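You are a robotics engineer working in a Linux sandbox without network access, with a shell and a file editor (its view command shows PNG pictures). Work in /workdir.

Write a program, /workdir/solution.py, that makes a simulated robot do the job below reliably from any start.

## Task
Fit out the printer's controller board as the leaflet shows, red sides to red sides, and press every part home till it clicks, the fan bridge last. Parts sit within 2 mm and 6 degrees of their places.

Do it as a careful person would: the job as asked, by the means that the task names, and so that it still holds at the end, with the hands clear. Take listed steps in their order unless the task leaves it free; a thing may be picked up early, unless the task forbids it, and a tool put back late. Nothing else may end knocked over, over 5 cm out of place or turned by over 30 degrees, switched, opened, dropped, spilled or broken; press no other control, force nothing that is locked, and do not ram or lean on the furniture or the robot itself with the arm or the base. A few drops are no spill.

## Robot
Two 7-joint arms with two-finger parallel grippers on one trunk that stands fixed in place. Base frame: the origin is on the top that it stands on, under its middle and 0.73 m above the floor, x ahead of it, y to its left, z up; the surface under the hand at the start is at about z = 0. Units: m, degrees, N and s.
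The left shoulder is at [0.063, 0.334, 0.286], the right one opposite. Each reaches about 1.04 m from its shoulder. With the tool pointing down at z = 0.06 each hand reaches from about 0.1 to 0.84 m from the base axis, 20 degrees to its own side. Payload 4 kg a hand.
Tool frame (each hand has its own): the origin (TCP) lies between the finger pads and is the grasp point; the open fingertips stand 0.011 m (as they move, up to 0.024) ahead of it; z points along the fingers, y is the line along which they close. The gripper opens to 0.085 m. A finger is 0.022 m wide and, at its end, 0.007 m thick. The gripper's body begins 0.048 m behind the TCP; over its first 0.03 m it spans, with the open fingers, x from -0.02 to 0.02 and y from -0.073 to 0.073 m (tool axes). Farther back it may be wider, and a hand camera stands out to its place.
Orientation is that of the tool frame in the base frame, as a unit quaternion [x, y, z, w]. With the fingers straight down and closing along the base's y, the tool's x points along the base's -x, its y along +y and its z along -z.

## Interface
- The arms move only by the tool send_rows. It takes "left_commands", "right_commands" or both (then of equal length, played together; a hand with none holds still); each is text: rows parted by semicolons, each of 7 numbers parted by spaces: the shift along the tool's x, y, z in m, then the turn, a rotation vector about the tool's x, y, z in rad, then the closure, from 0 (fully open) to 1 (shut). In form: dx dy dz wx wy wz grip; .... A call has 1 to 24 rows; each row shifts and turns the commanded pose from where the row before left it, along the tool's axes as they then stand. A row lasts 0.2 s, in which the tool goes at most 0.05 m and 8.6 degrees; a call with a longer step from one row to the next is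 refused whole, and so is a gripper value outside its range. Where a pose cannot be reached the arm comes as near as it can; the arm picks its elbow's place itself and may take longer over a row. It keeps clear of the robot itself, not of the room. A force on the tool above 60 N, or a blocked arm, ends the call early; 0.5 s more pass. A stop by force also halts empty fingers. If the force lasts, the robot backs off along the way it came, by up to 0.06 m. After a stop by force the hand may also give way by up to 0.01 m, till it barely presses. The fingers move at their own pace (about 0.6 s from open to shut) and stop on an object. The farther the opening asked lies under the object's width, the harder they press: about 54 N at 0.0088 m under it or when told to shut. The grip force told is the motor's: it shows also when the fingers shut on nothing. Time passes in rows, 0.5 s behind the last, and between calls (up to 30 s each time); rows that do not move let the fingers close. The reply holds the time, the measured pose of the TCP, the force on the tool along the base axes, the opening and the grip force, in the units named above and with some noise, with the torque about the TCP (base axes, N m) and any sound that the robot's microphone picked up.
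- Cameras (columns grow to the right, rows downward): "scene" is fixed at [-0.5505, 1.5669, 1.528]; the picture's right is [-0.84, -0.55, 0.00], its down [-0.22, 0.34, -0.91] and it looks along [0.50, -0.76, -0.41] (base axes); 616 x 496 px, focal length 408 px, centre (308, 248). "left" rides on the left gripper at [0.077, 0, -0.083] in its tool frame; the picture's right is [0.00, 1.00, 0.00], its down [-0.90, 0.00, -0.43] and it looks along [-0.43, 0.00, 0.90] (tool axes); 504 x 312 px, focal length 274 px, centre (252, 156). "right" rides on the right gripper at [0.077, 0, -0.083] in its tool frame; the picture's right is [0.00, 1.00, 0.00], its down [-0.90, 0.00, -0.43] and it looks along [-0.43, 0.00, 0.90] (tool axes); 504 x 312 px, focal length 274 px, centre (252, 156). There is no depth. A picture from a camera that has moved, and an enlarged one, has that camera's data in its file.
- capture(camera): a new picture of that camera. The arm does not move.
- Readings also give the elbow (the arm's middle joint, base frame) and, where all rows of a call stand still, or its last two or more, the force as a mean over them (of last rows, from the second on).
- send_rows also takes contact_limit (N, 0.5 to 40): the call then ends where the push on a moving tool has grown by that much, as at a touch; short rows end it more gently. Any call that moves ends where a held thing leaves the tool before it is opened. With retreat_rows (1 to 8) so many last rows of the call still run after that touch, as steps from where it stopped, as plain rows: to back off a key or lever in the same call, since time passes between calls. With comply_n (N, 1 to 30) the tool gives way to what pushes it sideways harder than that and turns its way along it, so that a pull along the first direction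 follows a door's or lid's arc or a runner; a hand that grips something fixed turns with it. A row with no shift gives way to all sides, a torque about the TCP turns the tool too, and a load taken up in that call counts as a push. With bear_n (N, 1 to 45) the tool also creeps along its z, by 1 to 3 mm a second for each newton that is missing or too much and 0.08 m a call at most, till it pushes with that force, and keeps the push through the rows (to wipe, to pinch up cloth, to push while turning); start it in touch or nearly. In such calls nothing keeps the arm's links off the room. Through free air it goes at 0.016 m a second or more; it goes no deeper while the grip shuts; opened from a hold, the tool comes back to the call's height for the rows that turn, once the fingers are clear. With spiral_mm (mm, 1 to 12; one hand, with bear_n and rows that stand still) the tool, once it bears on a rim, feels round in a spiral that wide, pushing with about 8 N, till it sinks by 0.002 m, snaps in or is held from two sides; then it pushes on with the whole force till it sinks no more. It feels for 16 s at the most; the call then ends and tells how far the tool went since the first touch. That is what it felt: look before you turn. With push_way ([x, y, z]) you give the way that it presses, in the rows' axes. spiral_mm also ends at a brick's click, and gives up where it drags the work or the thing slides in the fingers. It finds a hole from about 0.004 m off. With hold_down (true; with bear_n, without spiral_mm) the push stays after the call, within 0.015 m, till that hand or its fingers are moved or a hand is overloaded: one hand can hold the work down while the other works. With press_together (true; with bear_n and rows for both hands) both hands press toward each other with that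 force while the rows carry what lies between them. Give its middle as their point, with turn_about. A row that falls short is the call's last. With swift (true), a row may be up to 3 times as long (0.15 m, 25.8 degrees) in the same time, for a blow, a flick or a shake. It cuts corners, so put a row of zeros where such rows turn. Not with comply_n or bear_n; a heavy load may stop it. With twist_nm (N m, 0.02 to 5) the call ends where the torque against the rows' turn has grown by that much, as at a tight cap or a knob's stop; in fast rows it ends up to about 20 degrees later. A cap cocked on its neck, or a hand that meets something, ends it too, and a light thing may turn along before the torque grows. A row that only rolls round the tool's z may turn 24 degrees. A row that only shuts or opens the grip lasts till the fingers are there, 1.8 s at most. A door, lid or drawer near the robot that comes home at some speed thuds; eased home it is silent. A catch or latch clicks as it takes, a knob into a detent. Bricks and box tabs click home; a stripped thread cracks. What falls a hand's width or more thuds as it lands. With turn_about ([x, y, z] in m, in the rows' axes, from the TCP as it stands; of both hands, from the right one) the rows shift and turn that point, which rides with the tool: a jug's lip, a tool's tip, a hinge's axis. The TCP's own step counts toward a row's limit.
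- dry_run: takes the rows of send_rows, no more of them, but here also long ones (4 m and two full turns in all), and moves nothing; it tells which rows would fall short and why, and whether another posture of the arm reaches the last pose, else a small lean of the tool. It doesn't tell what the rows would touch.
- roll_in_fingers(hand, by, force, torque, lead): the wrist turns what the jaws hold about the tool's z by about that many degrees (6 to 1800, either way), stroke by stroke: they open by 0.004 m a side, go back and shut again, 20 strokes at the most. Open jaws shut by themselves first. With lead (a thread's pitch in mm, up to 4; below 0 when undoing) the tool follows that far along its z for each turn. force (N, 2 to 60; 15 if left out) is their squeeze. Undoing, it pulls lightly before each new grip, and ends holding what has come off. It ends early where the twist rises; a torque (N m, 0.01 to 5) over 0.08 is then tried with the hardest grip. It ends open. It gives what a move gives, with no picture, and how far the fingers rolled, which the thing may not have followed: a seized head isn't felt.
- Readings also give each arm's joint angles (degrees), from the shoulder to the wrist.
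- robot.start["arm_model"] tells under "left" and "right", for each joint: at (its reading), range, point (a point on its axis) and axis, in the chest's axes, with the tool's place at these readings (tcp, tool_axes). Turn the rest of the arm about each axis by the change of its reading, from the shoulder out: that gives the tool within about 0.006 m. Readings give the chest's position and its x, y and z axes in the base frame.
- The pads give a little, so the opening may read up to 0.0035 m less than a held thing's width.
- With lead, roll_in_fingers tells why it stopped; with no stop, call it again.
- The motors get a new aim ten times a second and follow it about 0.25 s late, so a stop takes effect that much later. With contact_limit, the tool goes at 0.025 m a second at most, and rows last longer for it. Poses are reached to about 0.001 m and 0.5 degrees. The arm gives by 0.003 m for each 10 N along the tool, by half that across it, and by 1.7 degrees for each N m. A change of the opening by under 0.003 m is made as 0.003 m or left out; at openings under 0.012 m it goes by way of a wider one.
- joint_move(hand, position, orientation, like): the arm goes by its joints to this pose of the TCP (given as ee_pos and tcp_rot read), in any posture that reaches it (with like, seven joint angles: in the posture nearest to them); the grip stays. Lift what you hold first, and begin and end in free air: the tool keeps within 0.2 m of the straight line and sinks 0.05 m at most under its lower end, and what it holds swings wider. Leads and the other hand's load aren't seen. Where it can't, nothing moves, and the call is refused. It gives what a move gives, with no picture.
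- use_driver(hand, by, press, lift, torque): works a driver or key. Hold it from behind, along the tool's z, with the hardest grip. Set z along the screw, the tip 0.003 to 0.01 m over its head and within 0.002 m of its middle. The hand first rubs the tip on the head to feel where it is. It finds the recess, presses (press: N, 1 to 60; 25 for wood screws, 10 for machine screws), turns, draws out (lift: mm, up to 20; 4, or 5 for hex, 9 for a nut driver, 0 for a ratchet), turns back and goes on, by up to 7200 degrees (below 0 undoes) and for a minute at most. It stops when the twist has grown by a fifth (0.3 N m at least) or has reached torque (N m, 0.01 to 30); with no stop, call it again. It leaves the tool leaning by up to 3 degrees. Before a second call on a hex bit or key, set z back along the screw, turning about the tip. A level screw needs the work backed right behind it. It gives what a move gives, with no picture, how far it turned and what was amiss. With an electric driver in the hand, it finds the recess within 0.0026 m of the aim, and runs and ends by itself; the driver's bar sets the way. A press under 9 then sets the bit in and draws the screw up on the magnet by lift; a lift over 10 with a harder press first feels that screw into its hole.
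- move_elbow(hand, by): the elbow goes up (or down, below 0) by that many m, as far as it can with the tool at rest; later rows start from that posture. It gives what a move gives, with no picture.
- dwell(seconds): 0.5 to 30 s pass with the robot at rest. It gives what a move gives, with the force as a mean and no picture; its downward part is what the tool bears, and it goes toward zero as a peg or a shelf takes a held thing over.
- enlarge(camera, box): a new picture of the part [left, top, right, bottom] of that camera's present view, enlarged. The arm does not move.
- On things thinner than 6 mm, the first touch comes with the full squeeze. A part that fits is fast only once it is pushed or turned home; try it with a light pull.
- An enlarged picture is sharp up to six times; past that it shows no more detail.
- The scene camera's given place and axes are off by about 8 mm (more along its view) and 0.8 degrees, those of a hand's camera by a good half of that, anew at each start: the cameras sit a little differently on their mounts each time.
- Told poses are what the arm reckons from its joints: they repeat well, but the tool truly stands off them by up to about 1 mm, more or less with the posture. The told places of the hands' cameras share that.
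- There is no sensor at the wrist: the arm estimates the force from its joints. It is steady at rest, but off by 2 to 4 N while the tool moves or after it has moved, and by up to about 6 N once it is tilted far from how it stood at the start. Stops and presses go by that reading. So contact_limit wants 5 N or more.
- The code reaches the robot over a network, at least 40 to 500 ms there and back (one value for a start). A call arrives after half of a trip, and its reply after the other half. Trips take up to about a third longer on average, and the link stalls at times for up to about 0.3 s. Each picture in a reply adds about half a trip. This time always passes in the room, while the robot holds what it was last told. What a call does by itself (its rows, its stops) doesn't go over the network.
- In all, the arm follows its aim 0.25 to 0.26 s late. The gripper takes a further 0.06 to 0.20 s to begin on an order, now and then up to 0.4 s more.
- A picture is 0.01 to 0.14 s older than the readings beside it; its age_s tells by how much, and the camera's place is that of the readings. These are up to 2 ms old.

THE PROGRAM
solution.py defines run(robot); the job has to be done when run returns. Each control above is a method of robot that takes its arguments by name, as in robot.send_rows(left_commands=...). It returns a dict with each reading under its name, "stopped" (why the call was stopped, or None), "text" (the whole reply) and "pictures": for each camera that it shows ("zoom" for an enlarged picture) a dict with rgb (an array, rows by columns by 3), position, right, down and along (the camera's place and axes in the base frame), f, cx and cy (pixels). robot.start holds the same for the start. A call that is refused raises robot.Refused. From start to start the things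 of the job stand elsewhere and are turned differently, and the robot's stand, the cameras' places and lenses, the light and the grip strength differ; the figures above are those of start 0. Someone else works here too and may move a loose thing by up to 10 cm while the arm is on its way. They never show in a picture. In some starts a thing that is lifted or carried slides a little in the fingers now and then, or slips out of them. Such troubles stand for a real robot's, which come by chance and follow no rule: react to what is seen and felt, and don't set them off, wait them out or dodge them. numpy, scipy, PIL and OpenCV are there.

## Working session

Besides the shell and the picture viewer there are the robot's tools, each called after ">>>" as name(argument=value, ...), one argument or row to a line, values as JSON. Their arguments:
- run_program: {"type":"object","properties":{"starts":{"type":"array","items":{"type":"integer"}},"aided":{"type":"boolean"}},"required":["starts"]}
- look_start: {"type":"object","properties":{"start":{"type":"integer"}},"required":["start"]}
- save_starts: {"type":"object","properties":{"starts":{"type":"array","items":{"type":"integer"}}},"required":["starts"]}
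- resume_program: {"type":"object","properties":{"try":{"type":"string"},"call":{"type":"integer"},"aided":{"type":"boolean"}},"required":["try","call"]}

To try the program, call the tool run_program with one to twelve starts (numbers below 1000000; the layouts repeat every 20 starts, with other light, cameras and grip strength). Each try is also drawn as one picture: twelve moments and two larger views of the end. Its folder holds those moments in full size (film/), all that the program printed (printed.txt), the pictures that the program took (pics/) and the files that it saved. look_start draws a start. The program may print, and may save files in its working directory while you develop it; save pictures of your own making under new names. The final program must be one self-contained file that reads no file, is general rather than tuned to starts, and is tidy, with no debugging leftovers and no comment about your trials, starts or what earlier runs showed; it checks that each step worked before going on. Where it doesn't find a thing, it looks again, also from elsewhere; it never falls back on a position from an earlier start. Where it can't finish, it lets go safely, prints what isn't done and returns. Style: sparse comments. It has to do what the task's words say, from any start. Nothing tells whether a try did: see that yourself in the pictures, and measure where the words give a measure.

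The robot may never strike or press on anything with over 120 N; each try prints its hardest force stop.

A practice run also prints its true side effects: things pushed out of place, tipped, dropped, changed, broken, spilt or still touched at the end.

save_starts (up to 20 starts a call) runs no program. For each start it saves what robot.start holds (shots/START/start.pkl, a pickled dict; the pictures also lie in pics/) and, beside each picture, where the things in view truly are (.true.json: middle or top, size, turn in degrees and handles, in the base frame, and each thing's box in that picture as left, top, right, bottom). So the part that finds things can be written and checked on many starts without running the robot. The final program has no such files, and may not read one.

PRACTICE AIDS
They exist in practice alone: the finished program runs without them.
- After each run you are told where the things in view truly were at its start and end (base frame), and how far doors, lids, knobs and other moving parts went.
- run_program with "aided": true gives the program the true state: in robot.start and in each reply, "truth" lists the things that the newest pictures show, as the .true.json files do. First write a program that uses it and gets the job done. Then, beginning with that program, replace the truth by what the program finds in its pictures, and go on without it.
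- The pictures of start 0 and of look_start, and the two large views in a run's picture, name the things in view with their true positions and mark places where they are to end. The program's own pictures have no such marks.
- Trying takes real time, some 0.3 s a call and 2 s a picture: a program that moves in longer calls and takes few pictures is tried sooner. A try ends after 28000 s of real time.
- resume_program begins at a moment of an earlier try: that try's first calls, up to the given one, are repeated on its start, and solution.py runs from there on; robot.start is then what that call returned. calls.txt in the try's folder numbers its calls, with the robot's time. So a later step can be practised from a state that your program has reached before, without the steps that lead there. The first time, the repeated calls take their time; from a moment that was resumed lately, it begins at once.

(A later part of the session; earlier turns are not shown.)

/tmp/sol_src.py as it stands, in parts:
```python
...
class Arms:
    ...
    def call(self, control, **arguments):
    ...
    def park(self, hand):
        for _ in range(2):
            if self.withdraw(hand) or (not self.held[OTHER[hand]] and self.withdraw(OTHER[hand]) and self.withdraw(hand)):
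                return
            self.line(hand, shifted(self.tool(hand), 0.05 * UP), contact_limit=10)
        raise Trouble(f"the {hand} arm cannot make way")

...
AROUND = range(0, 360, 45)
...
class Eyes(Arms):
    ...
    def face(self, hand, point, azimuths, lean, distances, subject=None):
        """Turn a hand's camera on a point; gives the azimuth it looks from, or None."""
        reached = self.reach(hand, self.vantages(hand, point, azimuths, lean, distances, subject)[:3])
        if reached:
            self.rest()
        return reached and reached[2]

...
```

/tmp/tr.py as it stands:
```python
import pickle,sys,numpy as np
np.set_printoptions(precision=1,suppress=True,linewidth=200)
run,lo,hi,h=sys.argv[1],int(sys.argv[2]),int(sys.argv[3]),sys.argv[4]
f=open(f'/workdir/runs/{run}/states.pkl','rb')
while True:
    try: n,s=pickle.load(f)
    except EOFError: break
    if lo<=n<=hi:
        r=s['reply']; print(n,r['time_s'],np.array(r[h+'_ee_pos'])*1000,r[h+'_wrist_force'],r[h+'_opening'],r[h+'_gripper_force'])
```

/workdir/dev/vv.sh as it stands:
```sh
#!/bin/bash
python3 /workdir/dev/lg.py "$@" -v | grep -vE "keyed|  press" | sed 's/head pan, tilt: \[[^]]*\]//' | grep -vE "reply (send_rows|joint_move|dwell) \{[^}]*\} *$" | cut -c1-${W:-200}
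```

```bash
cd /workdir && W=230 dev/vv.sh 023_start19 | head -60; python3 /tmp/tr.py 023_start19 360 378 right | head -24; python3 /tmp/tr.py 023_start19 360 378 left | head -24
```

```text
359 #1 inspect red fuse 0.8 change [ 0.4 -0.0 -0.3 -0.3 0.5 0.5 ]
359 before [ 0.268 -0.093 0.014] 22.007
359 drag red fuse right [ 0.268 -0.093 0.017] [ 0.253 -0.087 0.017]
366  reply send_rows {'contact_limit': 7}  | stopped in row 6 (right hand): contact
368 expected [ 0.253 -0.087 0.014]
375 #2 inspect red fuse 0.8 change [ -3.0 -0.0 1.6 0.9 0.7 179.7]
375 after [ 0.256 -0.088 0.014] 3.2901
381 #3 inspect blue fuse 0.8 change [ -0.2 1.6 -0.3 0.0 -0.7 179.4]
381 before [ 0.399 -0.101 0.002] 19.5329
381 drag blue fuse right [ 0.399 -0.101 0.005] [ 0.359 -0.101 0.005]
388  reply send_rows {'contact_limit': 7}  | stopped in row 6 (right hand): contact
390 expected [ 0.36 -0.101 0.002]
397 #4 inspect blue fuse 0.8 change [-1.1 1.0 -6.7 -0.0 0.6 0.1]
397 after [ 0.354 -0.106 0.002] 1.6243
403 #5 inspect relay 0.8 change [-0.3 0.0 -0.3 0.3 -0.0 0.1]
403 before [ 0.33 -0.304 0.007] 0.2847
403 drag relay right [ 0.33 -0.304 0.015] [ 0.35 -0.269 0.015]
410  reply send_rows {'contact_limit': 7}  | stopped in row 5 (right hand): contact
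412 expected [ 0.348 -0.268 0.007]
419 #6 inspect relay 0.8 change [ 0.0 0.0 -0.3 0.8 -0.2 -0.4]
419 after [ 0.348 -0.268 0.007] 0.2392
425 #7 inspect gold driver 0.8 change [ 0.2 -0.9 -0.6 0.1 -0.5 -0.3]
425 before [0.148 0.121 0.007] 1.3994
425 drag gold driver right [0.148 0.121 0.016] [0.11 0.107 0.016]
432  reply send_rows {'contact_limit': 7}  | stopped in row 6 (right hand): contact
434 expected [0.109 0.108 0.007]
441 #8 inspect gold driver 0.0 change [ -9.0 1.4 4.6 -60.9 -98.7 -92.7]
441 TROUBLE the gold driver is not where it was
360 755.7 [258.4 -48.3 128.4] [-0.4, 0.9, 0.2] 0.0 39.0
361 758.8 [268.1 -92.8  91.9] [0.0, -0.8, 2.5] 0.0 39.4
362 761.8 [268.2 -92.5  44.8] [0.0, 0.3, 1.8] 0.0 39.6
363 763.2 [268.4 -92.2  45.1] [-0.8, -0.5, 2.1] 0.0 39.5
364 764.6 [268.4 -92.2  45.1] [-1.0, -0.6, 1.7] 0.0 39.3
365 766.0 [268.5 -92.8  45.4] [-0.3, 0.2, 1.3] 0.0 39.7
366 768.1 [268.5 -92.9  40.3] [0.6, 0.6, 4.0] 0.0 39.2
367 771.1 [253.1 -86.9  39.7] [0.3, -0.5, 6.6] 0.0 41.7
368 773.0 [253.1 -87.4  98.3] [0.0, 0.0, 2.8] 0.0 39.2
369 775.0 [253.  -87.5  98. ] [0.0, -0.1, 2.9] 0.0853 0.0
370 776.9 [222.8 -87.5 133.4] [0.0, 0.1, 2.2] 0.0853 0.1
371 778.3 [223.  -87.5 133.3] [0.0, 0.0, 2.1] 0.0853 0.1
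372 778.3 [223.  -87.5 133.3] [0.0, 0.0, 2.1] 0.0853 0.1
373 783.9 [253.4 -56.9 133.9] [-0.1, -0.8, 0.0] 0.0853 0.1
374 785.3 [253.4 -56.9 134. ] [-0.1, -0.7, 0.0] 0.0853 0.0
375 785.3 [253.4 -56.9 134. ] [-0.1, -0.7, 0.0] 0.0853 0.0
376 788.7 [399.8 -71.6 122.6] [0.9, 0.1, 1.2] 0.0853 0.2
377 790.1 [399.5 -71.5 122.7] [0.8, 0.1, 1.2] 0.0853 0.1
378 790.1 [399.5 -71.5 122.7] [0.8, 0.1, 1.2] 0.0853 0.1
360 755.7 [299.4 579.5 330.1] [-0.1, -1.7, 0.8] 0.0227 0.1
361 758.8 [299.4 579.5 330.1] [-0.1, -1.9, 0.8] 0.0227 0.1
362 761.8 [299.3 579.6 330.1] [-0.1, -1.8, 0.8] 0.0227 0.0
363 763.2 [299.3 579.5 330.1] [-0.1, -1.7, 0.7] 0.0227 0.2
364 764.6 [299.4 579.5 330.1] [0.0, -1.8, 0.7] 0.0227 0.0
365 766.0 [299.4 579.5 330.1] [0.0, -1.8, 0.8] 0.0227 0.1
366 768.1 [299.3 579.5 330.1] [0.0, -1.8, 0.7] 0.0227 0.1
367 771.1 [299.3 579.5 330.1] [0.0, -1.8, 0.7] 0.0227 0.0
368 773.0 [299.4 579.5 330.1] [0.0, -1.8, 0.8] 0.0227 0.1
369 775.0 [299.4 579.5 330.1] [0.0, -1.8, 0.8] 0.0227 0.0
370 776.9 [299.4 579.5 330.1] [0.0, -1.8, 0.8] 0.0227 0.0
371 778.3 [299.3 579.5 330.1] [0.0, -1.8, 0.8] 0.0227 0.1
372 778.3 [299.3 579.5 330.1] [0.0, -1.8, 0.8] 0.0227 0.1
373 783.9 [299.4 579.5 330.1] [-0.1, -1.7, 0.8] 0.0227 0.0
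374 785.3 [299.4 579.5 330.1] [-0.1, -1.7, 0.8] 0.0227 0.1
375 785.3 [299.4 579.5 330.1] [-0.1, -1.7, 0.8] 0.0227 0.1
376 788.7 [299.4 579.5 330.2] [0.0, -1.7, 0.8] 0.0227 0.1
377 790.1 [299.4 579.5 330.1] [0.0, -1.7, 0.7] 0.0227 0.1
378 790.1 [299.4 579.5 330.1] [0.0, -1.7, 0.7] 0.0227 0.1
```

```bash
cd /workdir && cat > /tmp/probe_none.py <<'E'

def probe(j):
    j.park("left")
    j.face("right", j.board.middle, AROUND, 30, (0.3, 0.4))
    j.call("capture", camera="right")
E
python3 dev/st.py 020_start19 353 /tmp/probe_none.py; W=200 dev/vv.sh 020_start19 335 353
```

```text
336 aligned blue driver left 
345  reply send_rows {}  | heard: snap
347  eased [ 0.247 -0.511 -0.285] [0.5 0.4 0.7]
351 #25 seated blue driver 0.8 change [ 0.0 0.2 -0.2 0.3 0.5 -0.2]
```

>>> resume_program(
  try="020_start19",
  call=353,
)

```text
start 19: the program ran to its end; ended at 740 s after 3 calls; force stops 0; side effects: none; picture: runs/024_start19/film.png
truly, at the start (base frame, m): blue motor driver middle [0.266, 0.251, 0.007], turned -101.0 degrees; blue motor driver middle [0.414, 0.18, 0.007], turned 4.0 degrees; blue motor driver middle [0.119, 0.069, 0.007], turned -58.0 degrees; gold motor driver middle [0.148, 0.12, 0.007], turned 117.0 degrees; blue fuse middle [0.399, -0.102, 0.002], turned 119.0 degrees; grey relay middle [0.33, -0.304, 0.008], turned 13.0 degrees; green terminal plug middle [0.182, -0.298, 0.012], turned 18.0 degrees; memory stick middle [0.323, 0.17, 0.028], turned -85.0 degrees; fan bridge middle [0.373, 0.005, 0.022], turned -74.0 degrees; controller leaflet middle [0.529, -0.025, 0.133], turned -90.0 degrees; driver holder middle [0.268, 0.166, 0.008], turned -85.0 degrees; fuse holder middle [0.198, -0.258, 0.008], turned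 -83.0 degrees; gearbox leaflet middle [0.731, -0.005, 0.133], turned 90.0 degrees
truly, at the end (base frame, m): blue motor driver middle [0.286, -0.011, 0.025], turned -90.0 degrees; blue motor driver middle [0.286, -0.039, 0.03], turned -90.0 degrees; blue motor driver middle [0.286, 0.017, 0.025], turned -90.0 degrees; gold motor driver middle [0.148, 0.12, 0.007], turned 117.0 degrees; red fuse middle [0.268, -0.093, 0.014], turned 16.0 degrees; blue fuse middle [0.399, -0.102, 0.002], turned 119.0 degrees; grey relay middle [0.33, -0.304, 0.008], turned 13.0 degrees; green terminal plug middle [0.182, -0.298, 0.012], turned 18.0 degrees; memory stick middle [0.323, 0.17, 0.028], turned -85.0 degrees; fan bridge middle [0.373, 0.005, 0.022], turned -74.0 degrees; controller leaflet middle [0.529, -0.025, 0.133], turned -90.0 degrees; fuse holder middle [0.198, -0.258, 0.008], turned -83.0 degrees; driver holder middle [0.268, 0.166, 0.008], turned -85.0 degrees; gearbox leaflet middle [0.731, -0.005, 0.133], turned 90.0 degrees
```

```bash
cd /workdir && cat dev/build.sh && dev/build.sh && wc -l dev/*.py solution.py && ls runs | tail -20 && free -m && df -h . | tail -1
```

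```text
#!/bin/bash
# build.sh [final] [extra files]
cd /workdir/dev
if [ "$1" = final ]; then python3 strip.py > ../solution.py; else cat [a-z]_*.py dbg.py "$@" > ../solution.py; fi
python3 -m py_compile ../solution.py && rm -rf ../__pycache__
    58 dev/a_geom.py
    88 dev/b_model.py
   123 dev/c_arm.py
    16 dev/cmp.py
    24 dev/colstat.py
    85 dev/d_things.py
   107 dev/dbg.py
   102 dev/e_edges.py
     4 dev/ed.py
   127 dev/f_colour.py
    23 dev/fitbig.py
    43 dev/fitboard.py
    57 dev/fitparts.py
   217 dev/g_find.py
    24 dev/gt.py
   235 dev/h_motion.py
    23 dev/held.py
   125 dev/i_grasp.py
   193 dev/j_look.py
   257 dev/k_job.py
   225 dev/l_job.py
    19 dev/lg.py
    14 dev/mos.py
    93 dev/off.py
     6 dev/pk.py
    52 dev/replay.py
    17 dev/show.py
    31 dev/st.py
    41 dev/testfind.py
    79 dev/tmp_collect.py
  1942 solution.py
  4450 total
018_start14
018_start15
018_start16
018_start17
018_start18
018_start19
019_start0
019_start4
020_start0
020_start1
020_start13
020_start19
021_start10
021_start15
021_start17
021_start2
021_start3
022_start3
023_start19
024_start19
               total        used        free      shared  buff/cache   available
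Mem:            3984         326        3599          13         288        3658
Swap:              0           0           0
/dev/vda        252G  4.2G   78G   6% /
```

```bash
cd /workdir && cat dev/l_job.py
```

```text
# ---------------------------------------------------------------- the job

GIVE, MOST_PUSH = 0.13 * MM, 48
# A picture with nothing to fit in it shows up as one of the latter two.
SETBACKS = (Trouble, ValueError, IndexError)


class Job(Hands):

    def __init__(self, robot):
        super().__init__(robot)
        self.done, self.stale, self.setback = [], False, None

    def seat_poses(self, task):
        T = self.board.pose @ pose(np.array(task.place) * MM)
        return [T] if task.name in KEYED else [T, T @ HALF_TURN]

    def seats_for(self, part):
        return self.seat_poses(next(task for task in SEATS if task.name == part.name and task not in self.done))

    def watch(self, hand):
        """Turn the other hand's camera on a held part from where it adds the most to the holder's view; gives the hands that see it."""
        (part, grasp), watcher, tool = self.held[hand], OTHER[hand], self.tool(hand)
        foot, screens = part.pose[:3, 3], [(finger_shape(grasp.width), tool), *nearby(self.standing(), part.middle, 0.1)]

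        def worth(azimuth, lean):
            eye = apply(view_pose(foot, 0.25, azimuth, lean), CAMERA[:3, 3])
            return in_sight(part, eye, screens) * (1 - (unit(eye - foot) @ unit(apply(tool, CAMERA[:3, 3]) - foot)) ** 2)

        self.spread(watcher)
        distances = np.array([0.19, 0.25, 0.32, 0.42]) + 0.5 * part.shape.radius
        for azimuth, lean in sorted(itertools.product(range(0, 360, 30), (72, 60, 48, 36)), key=lambda a: -worth(*a)):
            if self.face(watcher, foot - 0.008 * UP, [azimuth], lean, distances, self.board) is not None:
                debug("watch", azimuth, lean, worth(azimuth, lean))
                return [hand, watcher]
        return [hand]

    def board_views(self, hands, part):
        return [self.register(self.picture(h, part.middle - 0.007 * UP, 0.03 + 1.7 * part.shape.radius)) for h in hands]

    def align(self, hand, cameras, hover):
        """Bring the held part to a pose over its socket, by sight."""
        part, grasp = self.held[hand]
        for height in (0.012, 0, 0, 0):
            self.move(hand, shifted(hover, height * UP) @ grasp.local, 0.005, exact=not height, contact_limit=6)
            before = part.pose
            self.measure(hand, self.board_views(cameras, part), wander=0.2)
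            if not height and gap(part.pose, before) < 0.8 * MM and angle(part.pose, before) < 1.5:
                break
        self.move(hand, shifted(hover, -1.5 * MM * UP) @ grasp.local, exact=True)

    def press(self, hand, goal):
        """Push down toward a tool pose, giving way to the sides, till it clicks or will go no farther; then ease off."""
        zero, clicks, aim, extra = self.force(hand), self.clicks, self.tool(hand)[:3, 3], 1
        for _ in range(40):
            force, ahead = self.force(hand) - zero, goal[:3, 3] - self.tool(hand)[:3, 3]
            debug("  press", -ahead / MM, force, self.clicks - clicks)
            if force[2] > MOST_PUSH or ahead[2] > 4 * MM or extra == 0:
                break
            extra -= self.clicks > clicks
            step = np.r_[0.6 * ahead[:2], -1.3 * MM] if force[2] < 4 else np.r_[GIVE * (force - np.clip(force, -2.5, 2.5))[:2], -1.8 * MM]
            aim = aim + step
            if self.shift(hand, step):
                return self.clicks > clicks
        self.shift(hand, self.tool(hand)[:3, 3] - aim)
        debug("  eased", (self.tool(hand)[:3, 3] - goal[:3, 3]) / MM, self.force(hand) - zero)
        return self.clicks > clicks

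    def insert(self, hand, seat, task):
        """Put the held part in its socket and let go of it there."""
        part, grasp = self.held[hand]
        start, postures = self.reaches(hand, part, seat, grasp, True)
        if not postures:
            raise Trouble(f"the {part.name} cannot be put in as it is held")
        self.travel(hand, start, postures)
        depth = (task.rim - task.place[2]) * MM
        hover = shifted(seat, UP * (depth + 3 * MM))
        self.move(hand, shifted(hover, 0.012 * UP) @ grasp.local, contact_limit=10)
        cameras = self.watch(hand)
        for _ in range(3):
            self.align(hand, cameras, hover)
            debug("aligned", part.name, hand, "half-turned" if angle(seat, self.board.pose) > 90 else "")
            clicked = self.press(hand, seat @ grasp.local)
            if clicked:
                break
            self.measure(hand, self.board_views(cameras, part), wander=0.2)
            debug("no click", untwist(inv(seat) @ part.pose) * np.repeat([1000, 57.3], 3))
            if gap(part.pose, seat) < depth - 2 * MM and angle(part.pose, seat) < 5:
                break
            self.move(hand, shifted(self.tool(hand), 0.012 * UP), 0.004)
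        else:
            raise Trouble(f"the {part.name} does not go in")
        self.record(task, part, clicked)
        self.let_go(hand)
        self.confirm(hand, cameras, part, seat, task)

    def record(self, task, part, home):
        part.loose = not home
        self.done = [t for t in self.done if t != task] + [task] * bool(home)

    def sits(self, cameras, part, seat):
        """Whether a part is seen at its seat."""
        part.pose, others = seat, nearby(self.standing(part), apply(seat, part.shape.middle), 0.1)
        views = self.board_views(cameras, part)
        fits = [fit_edges(part.shape, shifted(seat, UP * z * MM), views, REACHES[2:], (1, 1, 2, 2, 2, 2), others, 0.2) for z in (0, 2, 4)]
        T, support = max(fits, key=lambda f: f[1] - 15 * gap(f[0], seat))
        debug_fit("seated", part, T, support, views)
        return support > 0.45 and gap(T, seat) < 1.5 * MM and angle(T, seat) < 5

    def confirm(self, hand, cameras, part, seat, task):
        """Look at a part in its socket; press it with the fingertips if it has not clicked or stands proud."""
        seen = self.sits(cameras, part, seat)
        self.line(hand, backed(self.tool(hand), 0.04))
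        if seen and task in self.done:
            return
        stance = self.fingertip_stance(part, apply(seat, [UP * part.shape.hi[:, 2].max()]))
        if not stance:
            raise Trouble(f"the {part.name} cannot be pressed")
        _, hand, T, postures = stance
        self.fingertips_over(hand, shifted(T, 0.005 * UP), postures)
        clicked = self.press(hand, T)
        self.move(hand, backed(T, 0.06))
        self.record(task, part, clicked or task in self.done)
        self.inspect(part)
        debug("pushed", clicked, untwist(inv(seat) @ part.pose) * np.repeat([1000, 57.3], 3))
        off = min(gap(part.pose, S) / (2 * MM) + angle(part.pose, S) / 12 for S in self.seat_poses(task))
        self.record(task, part, off < (2 if task in self.done else 0.8))

    def neighbours(self, shape, T, reach):
        """The loose things within reach of a shape at a pose, the nearest first."""
        gaps = {t: t.shape.distance(apply(inv(t.pose) @ T, shape.corners)).min() for t in self.things if t.loose}
        return sorted((t for t in gaps if gaps[t] < reach), key=gaps.get)

    def cost_without(self, other, part):
        self.things.remove(other)
        cost = self.plan(part, part.pose).cost
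        self.things.append(other)
        return cost

    def set_aside(self, part):
        """Move a part to open table; where it is hard to grip, move what hems it in, or drag it."""
        plan = self.plan(part, part.pose)
        for other in self.neighbours(part.shape, part.pose, 0.06) if plan.cost > 10 else ():
            if other is not part and self.cost_without(other, part) + self.plan(other, other.pose).cost < plan.cost:
                self.inspect(other)
                part, plan = other, self.plan(other, other.pose)
                break
        if plan.cost > 24:
            return self.drag(part)
        debug("aside", part.name, part.middle, plan.cost, plan.hand, plan.grasp.width, plan.grasp.opening, lean(part.pose @ plan.grasp.local))
        self.pick(part, plan.hand, plan.grasp, part.name == "bridge")
        self.put_down(plan.hand, self.seats_for(part))

    def tidy_hands(self):
        """Bring both hands up and have them empty."""
        for hand in HANDS:
            if self.held[hand] and not self.holds(hand, self.held[hand][1].width):
                self.things.remove(self.held[hand][0])
                self.held[hand], self.stale = None, True
            if self.tool(hand)[2, 3] < 0.08:
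                self.line(hand, shifted(self.tool(hand), UP * (0.1 - self.tool(hand)[2, 3])), 0.01)
        for hand in HANDS:
            if self.held[hand]:
                self.put_down(hand, self.seats_for(self.held[hand][0]))

    def advance(self, task, attempt):
        """Fit a part, or take one step that makes this easier."""
        self.tidy_hands()
        if self.stale or not any(t.loose and t.name == task.name for t in self.things):
            self.survey(elsewhere=not self.stale or attempt % 4 == 3)
            self.stale = False
        seats, parts = self.seat_poses(task), [t for t in self.things if t.loose and t.name == task.name]
        if not parts:
            raise Trouble(f"no {task.name} is to be seen")
        in_the_way = self.neighbours(SHAPES[task.name], seats[0], 0.02)
        part = in_the_way[0] if in_the_way else min(parts, key=lambda p: self.plan(p, p.pose, seats).cost)
        self.inspect(part)
        if part.name != task.name or len(in_the_way) > 1:
            return self.set_aside(part)
        cost, hand, grasp, seat = self.plan(part, part.pose, seats)
        if cost >= min(self.plan(part, part.pose).cost + 9 + attempt, 24):
            return self.set_aside(part)
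        debug("plan", task.name, part.middle, round(cost, 1), hand, grasp.width, grasp.opening, lean(part.pose @ grasp.local), seat is None)
        self.pick(part, hand, grasp, seat is not None)
        if seat is None:
            seat, hand = self.hand_over(hand, seats), OTHER[hand]
        self.insert(hand, seat, task)

    def persist(self, step, tries):
        """Repeat a step till it tells that it is done."""
        for attempt in range(tries):
            try:
                if step(attempt):
                    return True
            except SETBACKS as setback:
                debug_trouble(setback)
                self.setback = setback
                self.stale |= isinstance(setback, Lost)
        return False

    def fit(self, task):
        return self.persist(lambda attempt: task in self.done or self.advance(task, attempt), 10)

    def finish(self):
        self.tidy_hands()
        for hand in HANDS:
            self.park(hand)
        return True

    def work(self):
        if self.persist(lambda _: self.set_up(), 3):
            for task in SEATS[:-1] * 2:
                self.fit(task)
            if len(self.done) == len(SEATS) - 1:
                self.fit(SEATS[-1])
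        self.persist(lambda _: self.finish(), 3)


def run(robot):
    job = Job(robot)
    job.work()
    missing = ", ".join(task.name for task in SEATS if task not in job.done)
    print(f"Not fitted: {missing}. Last setback: {job.setback}." if missing else "All parts are fitted.")
```

```bash
cd /workdir && cat dev/k_job.py
```

```text
# ---------------------------------------------------------------- handling parts

APPROACH = 0.06
SLIDES = np.array([twist((x * MM, 0, z * MM, 0, np.radians(a), 0)) for x in range(-8, 9) for z in range(-6, 9) for a in range(-24, 25, 4)])
SMALL_SLIDES = np.array([pose((x * MM, 0, z * MM)) for x, z in ((0, 0), (-1.3, 0), (1.3, 0), (-2.6, 0), (2.6, 0), (0, -1.5), (0, 1.5))])
Plan = collections.namedtuple("Plan", "cost hand grasp seat")


class Hands(Eyes):
    """Picks parts up, hands them over and puts them down."""

    def __init__(self, robot):
        super().__init__(robot)
        self.failures = []

    def reaches(self, hand, part, T, grasp, loaded=False):
        """Postures above a grasp of a part at a pose: drawn back along the fingers, or lifted with the part."""
        goal = T @ grasp.local
        start = shifted(goal, UP * (APPROACH + part.shape.radius / 2)) if loaded else backed(goal, APPROACH)
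        gear = self.gear(hand, grasp.opening, (part, grasp) if loaded else None)
        return start, self.choices(hand, start, (goal, grasp.opening), gear, other=False, but=part)

    def takes(self, hand, part, seats, level):
        """Upright grasps above a level with which a hand can put the part in, each with its seat."""
        ground = Ground(self.standing(part), seats[0][:3, 3])
        return [(g, S) for S in seats for grasp in grasps(part, [(S, ground)], 5, above=level) if abs(grasp.local[1, 1]) > 0.9
                for g in grasp.both_ways() if self.reaches(hand, part, S, g, True)[1]]

    def plan(self, part, T, seats=()):
        """The best way to pick a part at a pose for one of its seats, if any are given; the plan names a seat if it needs no hand-over."""
        others, waist = self.standing(part), WAIST[part.name] * MM
        here = T, Ground(others, apply(T, part.shape.middle), Thing(part.name, part.shape, T))
        if seats:
            there, givers = Ground(others, seats[0][:3, 3]), [h for h in HANDS if self.takes(OTHER[h], part, seats, waist + 0.7 * MM)]
            ways = [Plan(g.cost, h, g, S) for S in seats for g in grasps(part, [here, (S, there)], 31, above=waist) for h in HANDS]
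            ways += [Plan(g.cost + 3, h, g, None) for g in grasps(part, [here], below=waist - 0.7 * MM) for h in givers]
        else:
            ways = [Plan(g.cost, h, g, None) for g in grasps(part, [here]) for h in HANDS]
        best = Plan(np.inf, None, None, None)
        for cost, hand, grasp, S in sorted(ways, key=lambda w: w.cost):
            for g in grasp.both_ways() if cost < best.cost else ():
                there = [(0,)] if S is None else self.reaches(hand, part, S, g, True)[1]
                here = there and self.reaches(hand, part, T, g)[1]
                if here:
                    total = cost + 0.05 * (here[0][0] + there[0][0]) + (bool(seats) and S is None and g.local[2, 0] > 0)
                    total += 6 * sum(h == hand and gap(F, T @ g.local) < 0.015 and angle(F, T @ g.local) < 20 for h, F in self.failures)
                    best = min(best, Plan(total, hand, g, S), key=lambda p: p.cost)
        return best

    def open_to(self, hand, width):
        if 0.3 * MM < abs(self.opening(hand) - width) < 4 * MM:
            self.set_opening(hand, width + 9 * MM)
        self.set_opening(hand, width)

    def take_hold(self, hand, part, grasp, firmly, feel=0.0):
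        """Go the last stretch to a grasp, and by 'feel' farther to find the ground; stop short of what is touched there, and grip."""
        goal = part.pose @ grasp.local
        self.move(hand, backed(goal, 0.018), 0.005, exact=True, contact_limit=8)
        touched = self.line(hand, backed(goal, -feel), 0.003, contact_limit=6)
        short = -apply(inv(goal), self.tool(hand)[:3, 3])[2]
        debug("touched", hand, bool(touched), feel, short / MM)
        if short > 2.5 * MM:
            raise Trouble(f"something is in the way of the {hand} hand")
        if touched or feel:
            self.line(hand, backed(self.tool(hand), 0.8 * MM + (0 if touched else feel + short)))
        self.set_opening(hand, 0 if firmly else grasp.width - 3 * MM)
        debug("grip", hand, grasp.width, self.opening(hand), self.reply[hand + "_gripper_force"], apply(inv(goal), self.tool(hand)[:3, 3]) * 1000)
        if not self.holds(hand, grasp.width):
            self.set_opening(hand, grasp.opening)
            raise Trouble(f"the {hand} hand did not get hold of the {part.name}")
        grasp.local = grasp.local @ pose(apply(inv(goal), self.tool(hand)[:3, 3]) * [1, 0, 1])

    def let_go(self, hand):
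        grasp, self.held[hand] = self.held[hand][1], None
        self.set_opening(hand, max(grasp.opening, grasp.width + 5 * MM))
        self.move(hand, backed(self.tool(hand), 0.03), 0.008)

    def measure(self, hand, views, wander=0.6):
        """See how the part sits in the fingers, which let it slide and swing only along their pads."""
        part, grasp = self.held[hand]
        shape, others, tool = part.shape, nearby(self.standing(), part.middle, 0.1), self.tool(hand)
        scans = [Scan(view, [t for t in self.standing() if t.name != "wall"], part.middle) for view in views]
        closing, fits = np.abs(grasp.local[:3, 1]), []
        slid = tool @ SLIDES @ inv(grasp.local)
        likely = slid[np.argsort(-sum(scan.score(shape, slid, 0.3, 100) for scan in scans))[:20:4]]
        for start in [*(tool @ SMALL_SLIDES @ inv(grasp.local)), *likely]:
            T, support = fit_edges(shape, start, views, REACHES[2:], np.r_[1.5 - 0.7 * closing, 1 + 2 * closing], others, wander)
            score = np.mean([scan.score(shape, T[None], 0.3, 400)[0] for scan in scans])
            doubt = min(6 * np.linalg.norm(apply(T, shape.middle) - part.middle) / MM + 3 * angle(T, part.pose), 50)
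            fits.append((merit(support, 0.3 * score) - doubt, T, support))
        _, T, support = max(fits, key=lambda f: f[0])
        debug_fit("held", part, T, support, views)
        if support < 0.4:
            raise Trouble(f"the {part.name} is not in the {hand} hand as it should be")
        part.pose, grasp.local = T, inv(T) @ tool

    def close_up(self, hand, part):
        return self.picture(hand, part.middle, 0.015 + 1.9 * part.shape.radius)

    def pick(self, part, hand, grasp, firmly):
        start, postures = self.reaches(hand, part, part.pose, grasp)
        self.failures.append((hand, part.pose @ grasp.local))
        self.open_to(hand, grasp.opening)
        self.travel(hand, start, postures)
        try:
            self.move(hand, backed(part.pose @ grasp.local, 0.035), contact_limit=10)
            view, others = self.close_up(hand, part), nearby(self.standing(part), part.middle, 0.05)
            T, _ = fit_edges(part.shape, part.pose, [view, *part.views], REACHES, (2, 2, 2, 4, 4, 4), others)
            support = fit_edges(part.shape, T, [view], (0.4, 0.3), (0.3, 0.3, 0.3, 1, 1, 1), others)[1]
            debug_fit("pick", part, T, support, [view])
            if support < 0.4 or gap(T, part.pose) > 4 * MM:
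                raise Trouble(f"the {part.name} has moved")
            part.pose, flat = T, np.ptp(apply(T, part.shape.corners)[:, 2]) < 0.009
            self.take_hold(hand, part, grasp, firmly, 5 * MM * flat)
        except Trouble:
            self.line(hand, start)
            raise
        self.failures.pop()
        self.held[hand] = part, grasp
        self.move(hand, shifted(self.tool(hand), 0.015 * UP), 0.005)
        self.move(hand, shifted(start, 0.015 * UP))
        self.measure(hand, [self.close_up(hand, part)])

    def meetings(self, giver, part, held, takes):
        """Ways for both hands to hold the part: the giver's posture and pose, the taker's posture, grasp and seat; low ones off the board first."""
        taker, found = OTHER[giver], []
        for trial in range(2500):
            if len(found) >= 24 or (found and trial > 600):
                break
            take, seat = takes[trial % len(takes)]
            a, b = held.local[:3, 2], take.local[:3, 2]
            across = turn(UP, self.random.normal(0, 30)) @ turn((1, 0, 0), self.random.normal(0, 15)) @ [0, -SIDE[giver], 0]
            roll = self.random.uniform(-180, 180) if a @ b < -0.8 else self.random.normal(0, 25)
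            R = turn(across, roll) @ Rotation.align_vectors([across, -UP], [a - b, a + b + 0.01], [np.inf, 1])[0].as_matrix()
            H = pose(self.random.uniform((0.16, -0.2, 0.08), (0.36, 0.2, 0.2 + 0.0003 * min(trial, 800))), R)
            give = self.choices(giver, H @ held.local, (backed(H @ held.local, 0.08), held.opening), other=False)
            get = give and self.choices(taker, backed(H @ take.local, 0.09), (H @ take.local, take.opening), self.gear(taker, take.opening), other=False)
            for (c1, q1), (c2, q2) in itertools.product(give[:2], get[:2]):
                if ball_gap(arm_balls(giver, q1, self.gear(giver))[0], arm_balls(taker, q2, self.gear(taker, take.opening))[0]) > 0.02:
                    over_board = BOARD.distance(apply(inv(self.board.pose), H[None, :3, 3] * [1, 1, 0]))[0] < 0.04
                    found.append((0.4 * c1 + 0.2 * c2 + 35 * H[2, 3] + 1.5 * over_board, q1, H @ held.local, q2, take, seat))
                    break
        debug("meeting", trial, len(found))
        return [f[1:] for f in sorted(found, key=lambda f: f[0])]

    def hand_over(self, giver, seats):
        taker, (part, held) = OTHER[giver], self.held[giver]
        level = max(held.level + 1.3 * MM, (WAIST[part.name] + 0.7) * MM)
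        takes = [(g, S) for g, S in self.takes(taker, part, seats, level) if hands_apart(held, g) > 0]
        if not takes:
            raise Trouble(f"the {part.name} cannot be handed over as it is held")
        meetings = self.meetings(giver, part, held, takes)
        while True:
            meeting = self.reach(giver, meetings)
            if not meeting:
                raise Trouble("the hands find no place to meet")
            *_, posture, take, seat = meeting
            self.open_to(taker, take.opening)
            if self.reach(taker, [(posture, backed(part.pose @ take.local, 0.09))]):
                break
            meetings = [m for m in meetings if m is not meeting]
        try:
            self.move(taker, backed(part.pose @ take.local, 0.03))
            self.measure(giver, [self.close_up(h, part) for h in (taker, giver)])
            take.local[2, 3] += max(held.level + 1.2 * MM - take.level, 0)
            self.take_hold(taker, part, take, True)
        except Trouble:
            self.line(taker, backed(self.tool(taker), 0.07))
            raise
        self.held[taker] = part, take
        self.let_go(giver)
        self.move(giver, backed(self.tool(giver), 0.05))
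        self.measure(taker, [self.close_up(h, part) for h in (taker, giver)])
        return seat

    def lay_places(self, hand, part, grasp, seats):
        """Poses on free table in which a hand can lay a part down, best those from which it is easy to fit."""
        shape, others, found = part.shape, self.standing(part), []
        turns = np.concatenate(resting_turns(shape))
        fingers = apply(grasp.local, np.r_[FINGER + [0, grasp.opening / 2, 0], FINGER * [1, -1, 1] - [0, grasp.opening / 2, 0]] + UP * tip_reach(grasp.width))
        lowest = (turns[:, 2] @ shape.corners.T).min(1)
        drop = np.maximum(lowest - (turns[:, 2] @ fingers.T).min(1), 0) + 0.5 * MM
        costs = drop / (2 * MM) + np.array([lean(R @ grasp.local[:3, :3]) / 30 for R in turns]) ** 2
        for trial in range(4000):
            if len(found) >= 30:
                break
            i = self.random.choice(np.flatnonzero(costs < costs.min() + 0.5 + trial / 1000))
            T = pose((*self.random.uniform((0.11, -0.35), (0.38, 0.3)) + [0, self.board.pose[1, 3]], drop[i] - lowest[i]), turns[i])
            outline = apply(T, shape.points[::len(shape.points) // 60])
            room = min(t.shape.distance(apply(inv(t.pose), outline)).min() for t in others)
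            postures = room > 0.035 - 6e-6 * trial and self.reaches(hand, part, T, grasp, True)[1]
            if postures:
                found.append((costs[i] + 0.1 * postures[0][0] + 4 * gap(T, part.pose) - 40 * min(room, 0.06), T))
        rated = []
        for cost, T in sorted(found, key=lambda f: f[0]):
            if sum(c < 99 for c, _ in rated) < 5:
                rated.append((cost + min(self.plan(part, resting(shape, 0, 0)(T[None].copy())[0], seats).cost, 200), T))
        return [T for _, T in sorted(rated, key=lambda f: f[0])]

    def put_down(self, hand, seats):
        part, grasp = self.held[hand]
        self.park(OTHER[hand])
        ways = [(T, *self.reaches(hand, part, T, grasp, True)) for T in self.lay_places(hand, part, grasp, seats)[:6]]
        reached = self.reach(hand, [(q, start, T) for T, start, postures in ways for _, q in postures[:2]])
        T = reached[2] if reached else resting(part.shape, 0, 0)(part.pose[None].copy())[0]
        debug("lay", part.name, hand, apply(T, part.shape.middle))
        if self.line(hand, shifted(T, 0.015 * UP) @ grasp.local, contact_limit=8) or self.line(hand, T @ grasp.local, 0.003, contact_limit=6):
            self.line(hand, shifted(self.tool(hand), MM * UP))
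        part.views = []
        self.let_go(hand)
        self.move(hand, backed(self.tool(hand), 0.04))

    def fingertip_stance(self, part, path):
        """A hand and an upright tool pose in which its shut fingertips can follow a path over a part."""
        ground, found = Ground(self.standing(part), path[0]), []
        for hand, yaw in itertools.product(HANDS, range(0, 360, 30)):
            R = turn(UP, yaw) @ self.board.pose[:3, :3] @ DOWN
            first, last = (pose(p + tip_reach(0) * UP, R) for p in (path[0], path[-1]))
            tight = ground.fit(R, path, np.zeros(len(path)))[0].max()
            if tight < np.inf and self.choices(hand, backed(last, 0.05), (last, 0), self.gear(hand, 0), False, part):
                postures = self.choices(hand, backed(first, 0.05), (first, 0), self.gear(hand, 0), False, part)
                found += [(tight + 0.1 * postures[0][0], hand, first, postures)] if postures else []
        return min(found, key=lambda f: f[0], default=None)

    def fingertips_over(self, hand, T, postures):
        self.set_opening(hand, 0)
        self.travel(hand, backed(T, 0.05), postures)
        self.move(hand, backed(T, 0.004), 0.008, exact=True, contact_limit=8)

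    def drag(self, part):
        """Draw a part that cannot be gripped, under the shut fingertips, toward more room."""
        points, others = apply(part.pose, part.shape.points[::5]), self.standing(part)
        top, ways = np.r_[part.middle[:2], points[:, 2].max()], []

        def room(by):
            return min([0.03] + [shape.distance(apply(inv(T), points + by + 2 * MM * UP)).min() for shape, T in nearby(others, top, 0.1)])

        for azimuth in range(0, 360, 20):
            steps = np.arange(0, 0.041, 0.002)[:, None] * turn(UP, azimuth)[:, 0]
            count = np.argmin([room(by) > min(room(0), MM) - 0.3 * MM for by in steps] + [False])
            for k in {min(count, most) for most in (9, 15, 21)} - {0, 1, 2}:
                cost = min(self.plan(part, shifted(part.pose, steps[k - 1])).cost, 30)
                ways.append((cost + self.random.uniform(0, 2) - 0.1 * k, top + steps[:k]))
        for _, path in sorted(ways, key=lambda w: w[0]):
            stance = self.fingertip_stance(part, path)
            if stance:
                break
        else:
            raise Trouble(f"the {part.name} cannot be got at")
        _, hand, T, postures = stance
        debug("drag", part.name, hand, path[0], path[-1])
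        self.fingertips_over(hand, T, postures)
        if self.line(hand, backed(T, -0.006), 0.002, contact_limit=7):
            self.line(hand, shifted(self.tool(hand), path[-1] - path[0]), 0.002, bear_n=6, contact_limit=15)
            part.pose, part.views = shifted(part.pose, (self.tool(hand) - T)[:3, 3] * [1, 1, 0]), []
        self.move(hand, backed(self.tool(hand), 0.06))
```

>>> run_program(
  starts=[2,3,17,5,6],
)

```text
start 2: the program ran to its end; ended at 3825 s after 2049 calls; force stops 0; side effects: none; picture: runs/025_start2/film.png
truly, at the start (base frame, m): blue motor driver middle [0.397, 0.259, 0.007], turned -35.0 degrees; gold motor driver middle [0.335, 0.251, 0.007], turned 121.0 degrees; green terminal plug middle [0.384, 0.334, 0.007], turned 128.0 degrees; memory stick middle [0.284, 0.391, 0.028], turned -90.0 degrees; fan bridge middle [0.076, 0.158, 0.022], turned -52.0 degrees; controller leaflet middle [0.522, 0.161, 0.133], turned -90.0 degrees; fuse holder middle [0.285, -0.015, 0.008], turned -90.0 degrees; driver holder middle [0.229, 0.391, 0.008], turned -90.0 degrees; gearbox leaflet middle [0.731, 0.195, 0.133], turned 90.0 degrees
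truly, at the end (base frame, m): blue motor driver middle [0.286, 0.217, 0.025], turned -90.0 degrees; gold motor driver middle [0.059, -0.027, 0.011], turned 59.0 degrees; green terminal plug middle [0.226, 0.157, 0.025], turned -90.0 degrees; memory stick middle [0.232, 0.119, 0.032], turned 91.0 degrees; fan bridge middle [0.076, 0.158, 0.022], turned -52.0 degrees; red scrap tray middle [0.3, -0.595, 0.012], turned -90.0 degrees; extruder leaflet middle [0.529, -0.405, 0.133], turned -90.0 degrees; driver holder middle [0.229, 0.391, 0.008], turned -90.0 degrees
Not fitted: gold driver, bridge. Last setback: the gold driver cannot be got at.

start 3: the program ran to its end; ended at 4267 s after 2079 calls; force stops 0; side effects: none; picture: runs/025_start3/film.png
truly, at the start (base frame, m): blue motor driver middle [0.111, -0.056, 0.007], turned -135.0 degrees; blue motor driver middle [0.153, 0.152, 0.007], turned -102.0 degrees; blue motor driver middle [0.375, -0.146, 0.007], turned -77.0 degrees; gold motor driver middle [0.196, 0.247, 0.007], turned -50.0 degrees; grey relay middle [0.049, -0.174, 0.008], turned -71.0 degrees; green terminal plug middle [0.18, -0.131, 0.007], turned 11.0 degrees; memory stick middle [0.34, 0.165, 0.028], turned -90.0 degrees; fan bridge middle [0.363, 0.023, 0.022], turned -82.0 degrees; controller leaflet middle [0.529, -0.025, 0.133], turned -90.0 degrees; fuse holder middle [0.285, -0.215, 0.008], turned -90.0 degrees; driver holder middle [0.285, 0.165, 0.008], turned -90.0 degrees; gearbox leaflet middle [0.731, -0.005, 0.133], turned 90.0 degrees; new drive gear middle [0.25, -0.455, 0.01], turned -90.0 degrees
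truly, at the end (base frame, m): blue motor driver middle [0.286, -0.039, 0.025], turned -90.0 degrees; blue motor driver middle [0.286, 0.017, 0.025], turned -90.0 degrees; blue motor driver middle [0.286, -0.011, 0.025], turned -91.0 degrees; gold motor driver middle [0.286, -0.067, 0.025], turned -90.0 degrees; red fuse middle [0.246, 0.033, 0.024], turned -90.0 degrees; blue fuse middle [0.224, 0.033, 0.024], turned -90.0 degrees; grey relay middle [0.232, -0.004, 0.029], turned -90.0 degrees; green terminal plug middle [0.226, -0.043, 0.025], turned -90.0 degrees; memory stick middle [0.232, -0.081, 0.032], turned -90.0 degrees; fan bridge middle [0.286, -0.025, 0.033], turned -90.0 degrees; feed knob middle [0.28, -0.605, 0.087], turned -90.0 degrees; black thumb nut middle [0.28, -0.566, 0.083], turned -90.0 degrees; extruder cover middle [0.28, -0.605, 0.072], turned -90.0 degrees; extruder leaflet middle [0.529, -0.605, 0.133], turned -90.0 degrees; red scrap tray middle [0.3, -0.795, 0.012], turned -90.0 degrees; new drive gear middle [0.25, -0.455, 0.01], turned -90.0 degrees
All parts are fitted.

start 17: the program ran to its end; ended at 2371 s after 1316 calls; force stops 0; side effects: none; picture: runs/025_start17/film.png
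truly, at the start (base frame, m): blue motor driver middle [0.282, 0.277, 0.007], turned 87.0 degrees; blue motor driver middle [0.173, 0.155, 0.007], turned -83.0 degrees; blue motor driver middle [0.135, 0.058, 0.007], turned -25.0 degrees; gold motor driver middle [0.141, 0.107, 0.007], turned 101.0 degrees; red fuse middle [0.405, -0.157, 0.002], turned -12.0 degrees; blue fuse middle [0.161, -0.075, 0.002], turned 2.0 degrees; grey relay middle [0.369, 0.037, 0.008], turned -89.0 degrees; green terminal plug middle [0.108, -0.014, 0.007], turned 22.0 degrees; memory stick middle [0.346, 0.152, 0.028], turned -94.0 degrees; fan bridge middle [0.299, -0.096, 0.022], turned 35.0 degrees; controller leaflet middle [0.529, -0.025, 0.133], turned -90.0 degrees; driver holder middle [0.291, 0.155, 0.008], turned -94.0 degrees; fuse holder middle [0.285, -0.215, 0.008], turned -90.0 degrees
truly, at the end (base frame, m): red fuse middle [0.246, 0.033, 0.024], turned 90.0 degrees; blue fuse middle [0.224, 0.033, 0.024], turned 90.0 degrees; grey relay middle [0.232, -0.005, 0.029], turned -90.0 degrees; green terminal plug middle [0.226, -0.043, 0.025], turned -90.0 degrees; memory stick middle [0.232, -0.081, 0.032], turned -91.0 degrees; fan bridge middle [0.286, -0.025, 0.033], turned 90.0 degrees; feed knob middle [0.28, -0.605, 0.087], turned -90.0 degrees; black thumb nut middle [0.28, -0.566, 0.083], turned -90.0 degrees; extruder cover middle [0.28, -0.605, 0.072], turned -90.0 degrees; extruder leaflet middle [0.528, -0.605, 0.133], turned -90.0 degrees; red scrap tray middle [0.3, -0.795, 0.012], turned -90.0 degrees; new drive gear middle [0.25, -0.455, 0.01], turned -90.0 degrees
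All parts are fitted.

start 5: the program ran to its end; ended at 1904 s after 1024 calls; force stops 0; side effects: none; picture: runs/025_start5/film.png
truly, at the start (base frame, m): blue motor driver middle [0.204, 0.265, 0.012], turned 89.0 degrees; blue motor driver middle [0.068, 0.082, 0.007], turned -115.0 degrees; blue fuse middle [0.292, -0.165, 0.007], turned 32.0 degrees; grey relay middle [0.157, -0.218, 0.008], turned -170.0 degrees; green terminal plug middle [0.135, -0.093, 0.007], turned -142.0 degrees; memory stick middle [0.316, 0.329, 0.028], turned -71.0 degrees; fan bridge middle [0.352, 0.023, 0.022], turned 49.0 degrees; controller leaflet middle [0.529, 0.075, 0.133], turned -90.0 degrees; fuse holder middle [0.301, -0.134, 0.008], turned -72.0 degrees; driver holder middle [0.265, 0.311, 0.008], turned -71.0 degrees
truly, at the end (base frame, m): blue motor driver middle [0.286, 0.061, 0.025], turned -90.0 degrees; blue motor driver middle [0.286, 0.089, 0.025], turned -90.0 degrees; blue motor driver middle [0.286, 0.117, 0.025], turned -90.0 degrees; gold motor driver middle [0.286, 0.033, 0.025], turned -90.0 degrees; red fuse middle [0.246, 0.133, 0.024], turned 90.0 degrees; blue fuse middle [0.224, 0.133, 0.024], turned -90.0 degrees; grey relay middle [0.232, 0.094, 0.029], turned -90.0 degrees; green terminal plug middle [0.226, 0.057, 0.025], turned -90.0 degrees; memory stick middle [0.232, 0.018, 0.033], turned -90.0 degrees; fan bridge middle [0.286, 0.075, 0.033], turned 90.0 degrees; feed knob middle [0.28, -0.505, 0.087], turned -90.0 degrees; extruder cover middle [0.28, -0.505, 0.072], turned -90.0 degrees; black thumb nut middle [0.28, -0.466, 0.083], turned -90.0 degrees; red scrap tray middle [0.3, -0.695,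 0.012], turned -90.0 degrees; extruder leaflet middle [0.528, -0.505, 0.133], turned -90.0 degrees; driver holder middle [0.265, 0.311, 0.008], turned -71.0 degrees
All parts are fitted.

start 6: the program ran to its end; ended at 2256 s after 1097 calls; force stops 0; side effects: none; picture: runs/025_start6/film.png
truly, at the start (base frame, m): blue motor driver middle [0.103, 0.215, 0.007], turned -114.0 degrees; blue motor driver middle [0.152, 0.11, 0.007], turned -50.0 degrees; grey relay middle [0.285, -0.219, 0.008], turned -106.0 degrees; green terminal plug middle [0.165, -0.047, 0.007], turned 3.0 degrees; fan bridge middle [0.337, 0.117, 0.022], turned 103.0 degrees; controller leaflet middle [0.501, 0.045, 0.133], turned -87.0 degrees; fuse holder middle [0.285, -0.115, 0.008], turned -90.0 degrees; gearbox leaflet middle [0.731, 0.095, 0.133], turned 90.0 degrees; driver holder middle [0.285, 0.265, 0.008], turned -90.0 degrees
truly, at the end (base frame, m): blue motor driver middle [0.286, 0.117, 0.025], turned -90.0 degrees; blue motor driver middle [0.286, 0.061, 0.025], turned -90.0 degrees; blue motor driver middle [0.286, 0.089, 0.025], turned -90.0 degrees; gold motor driver middle [0.286, 0.033, 0.025], turned -90.0 degrees; red fuse middle [0.246, 0.133, 0.024], turned 90.0 degrees; blue fuse middle [0.224, 0.133, 0.024], turned 90.0 degrees; grey relay middle [0.232, 0.095, 0.029], turned -90.0 degrees; green terminal plug middle [0.226, 0.057, 0.025], turned 90.0 degrees; memory stick middle [0.232, 0.019, 0.032], turned 90.0 degrees; fan bridge middle [0.286, 0.075, 0.033], turned 90.0 degrees; feed knob middle [0.28, -0.505, 0.087], turned -90.0 degrees; extruder cover middle [0.28, -0.505, 0.072], turned -90.0 degrees; black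 thumb nut middle [0.28, -0.466, 0.083], turned -90.0 degrees; red scrap tray middle [0.3, -0.695, 0.012], turned -90.0 degrees; extruder leaflet middle [0.528, -0.505, 0.133], turned -90.0 degrees
All parts are fitted.
```

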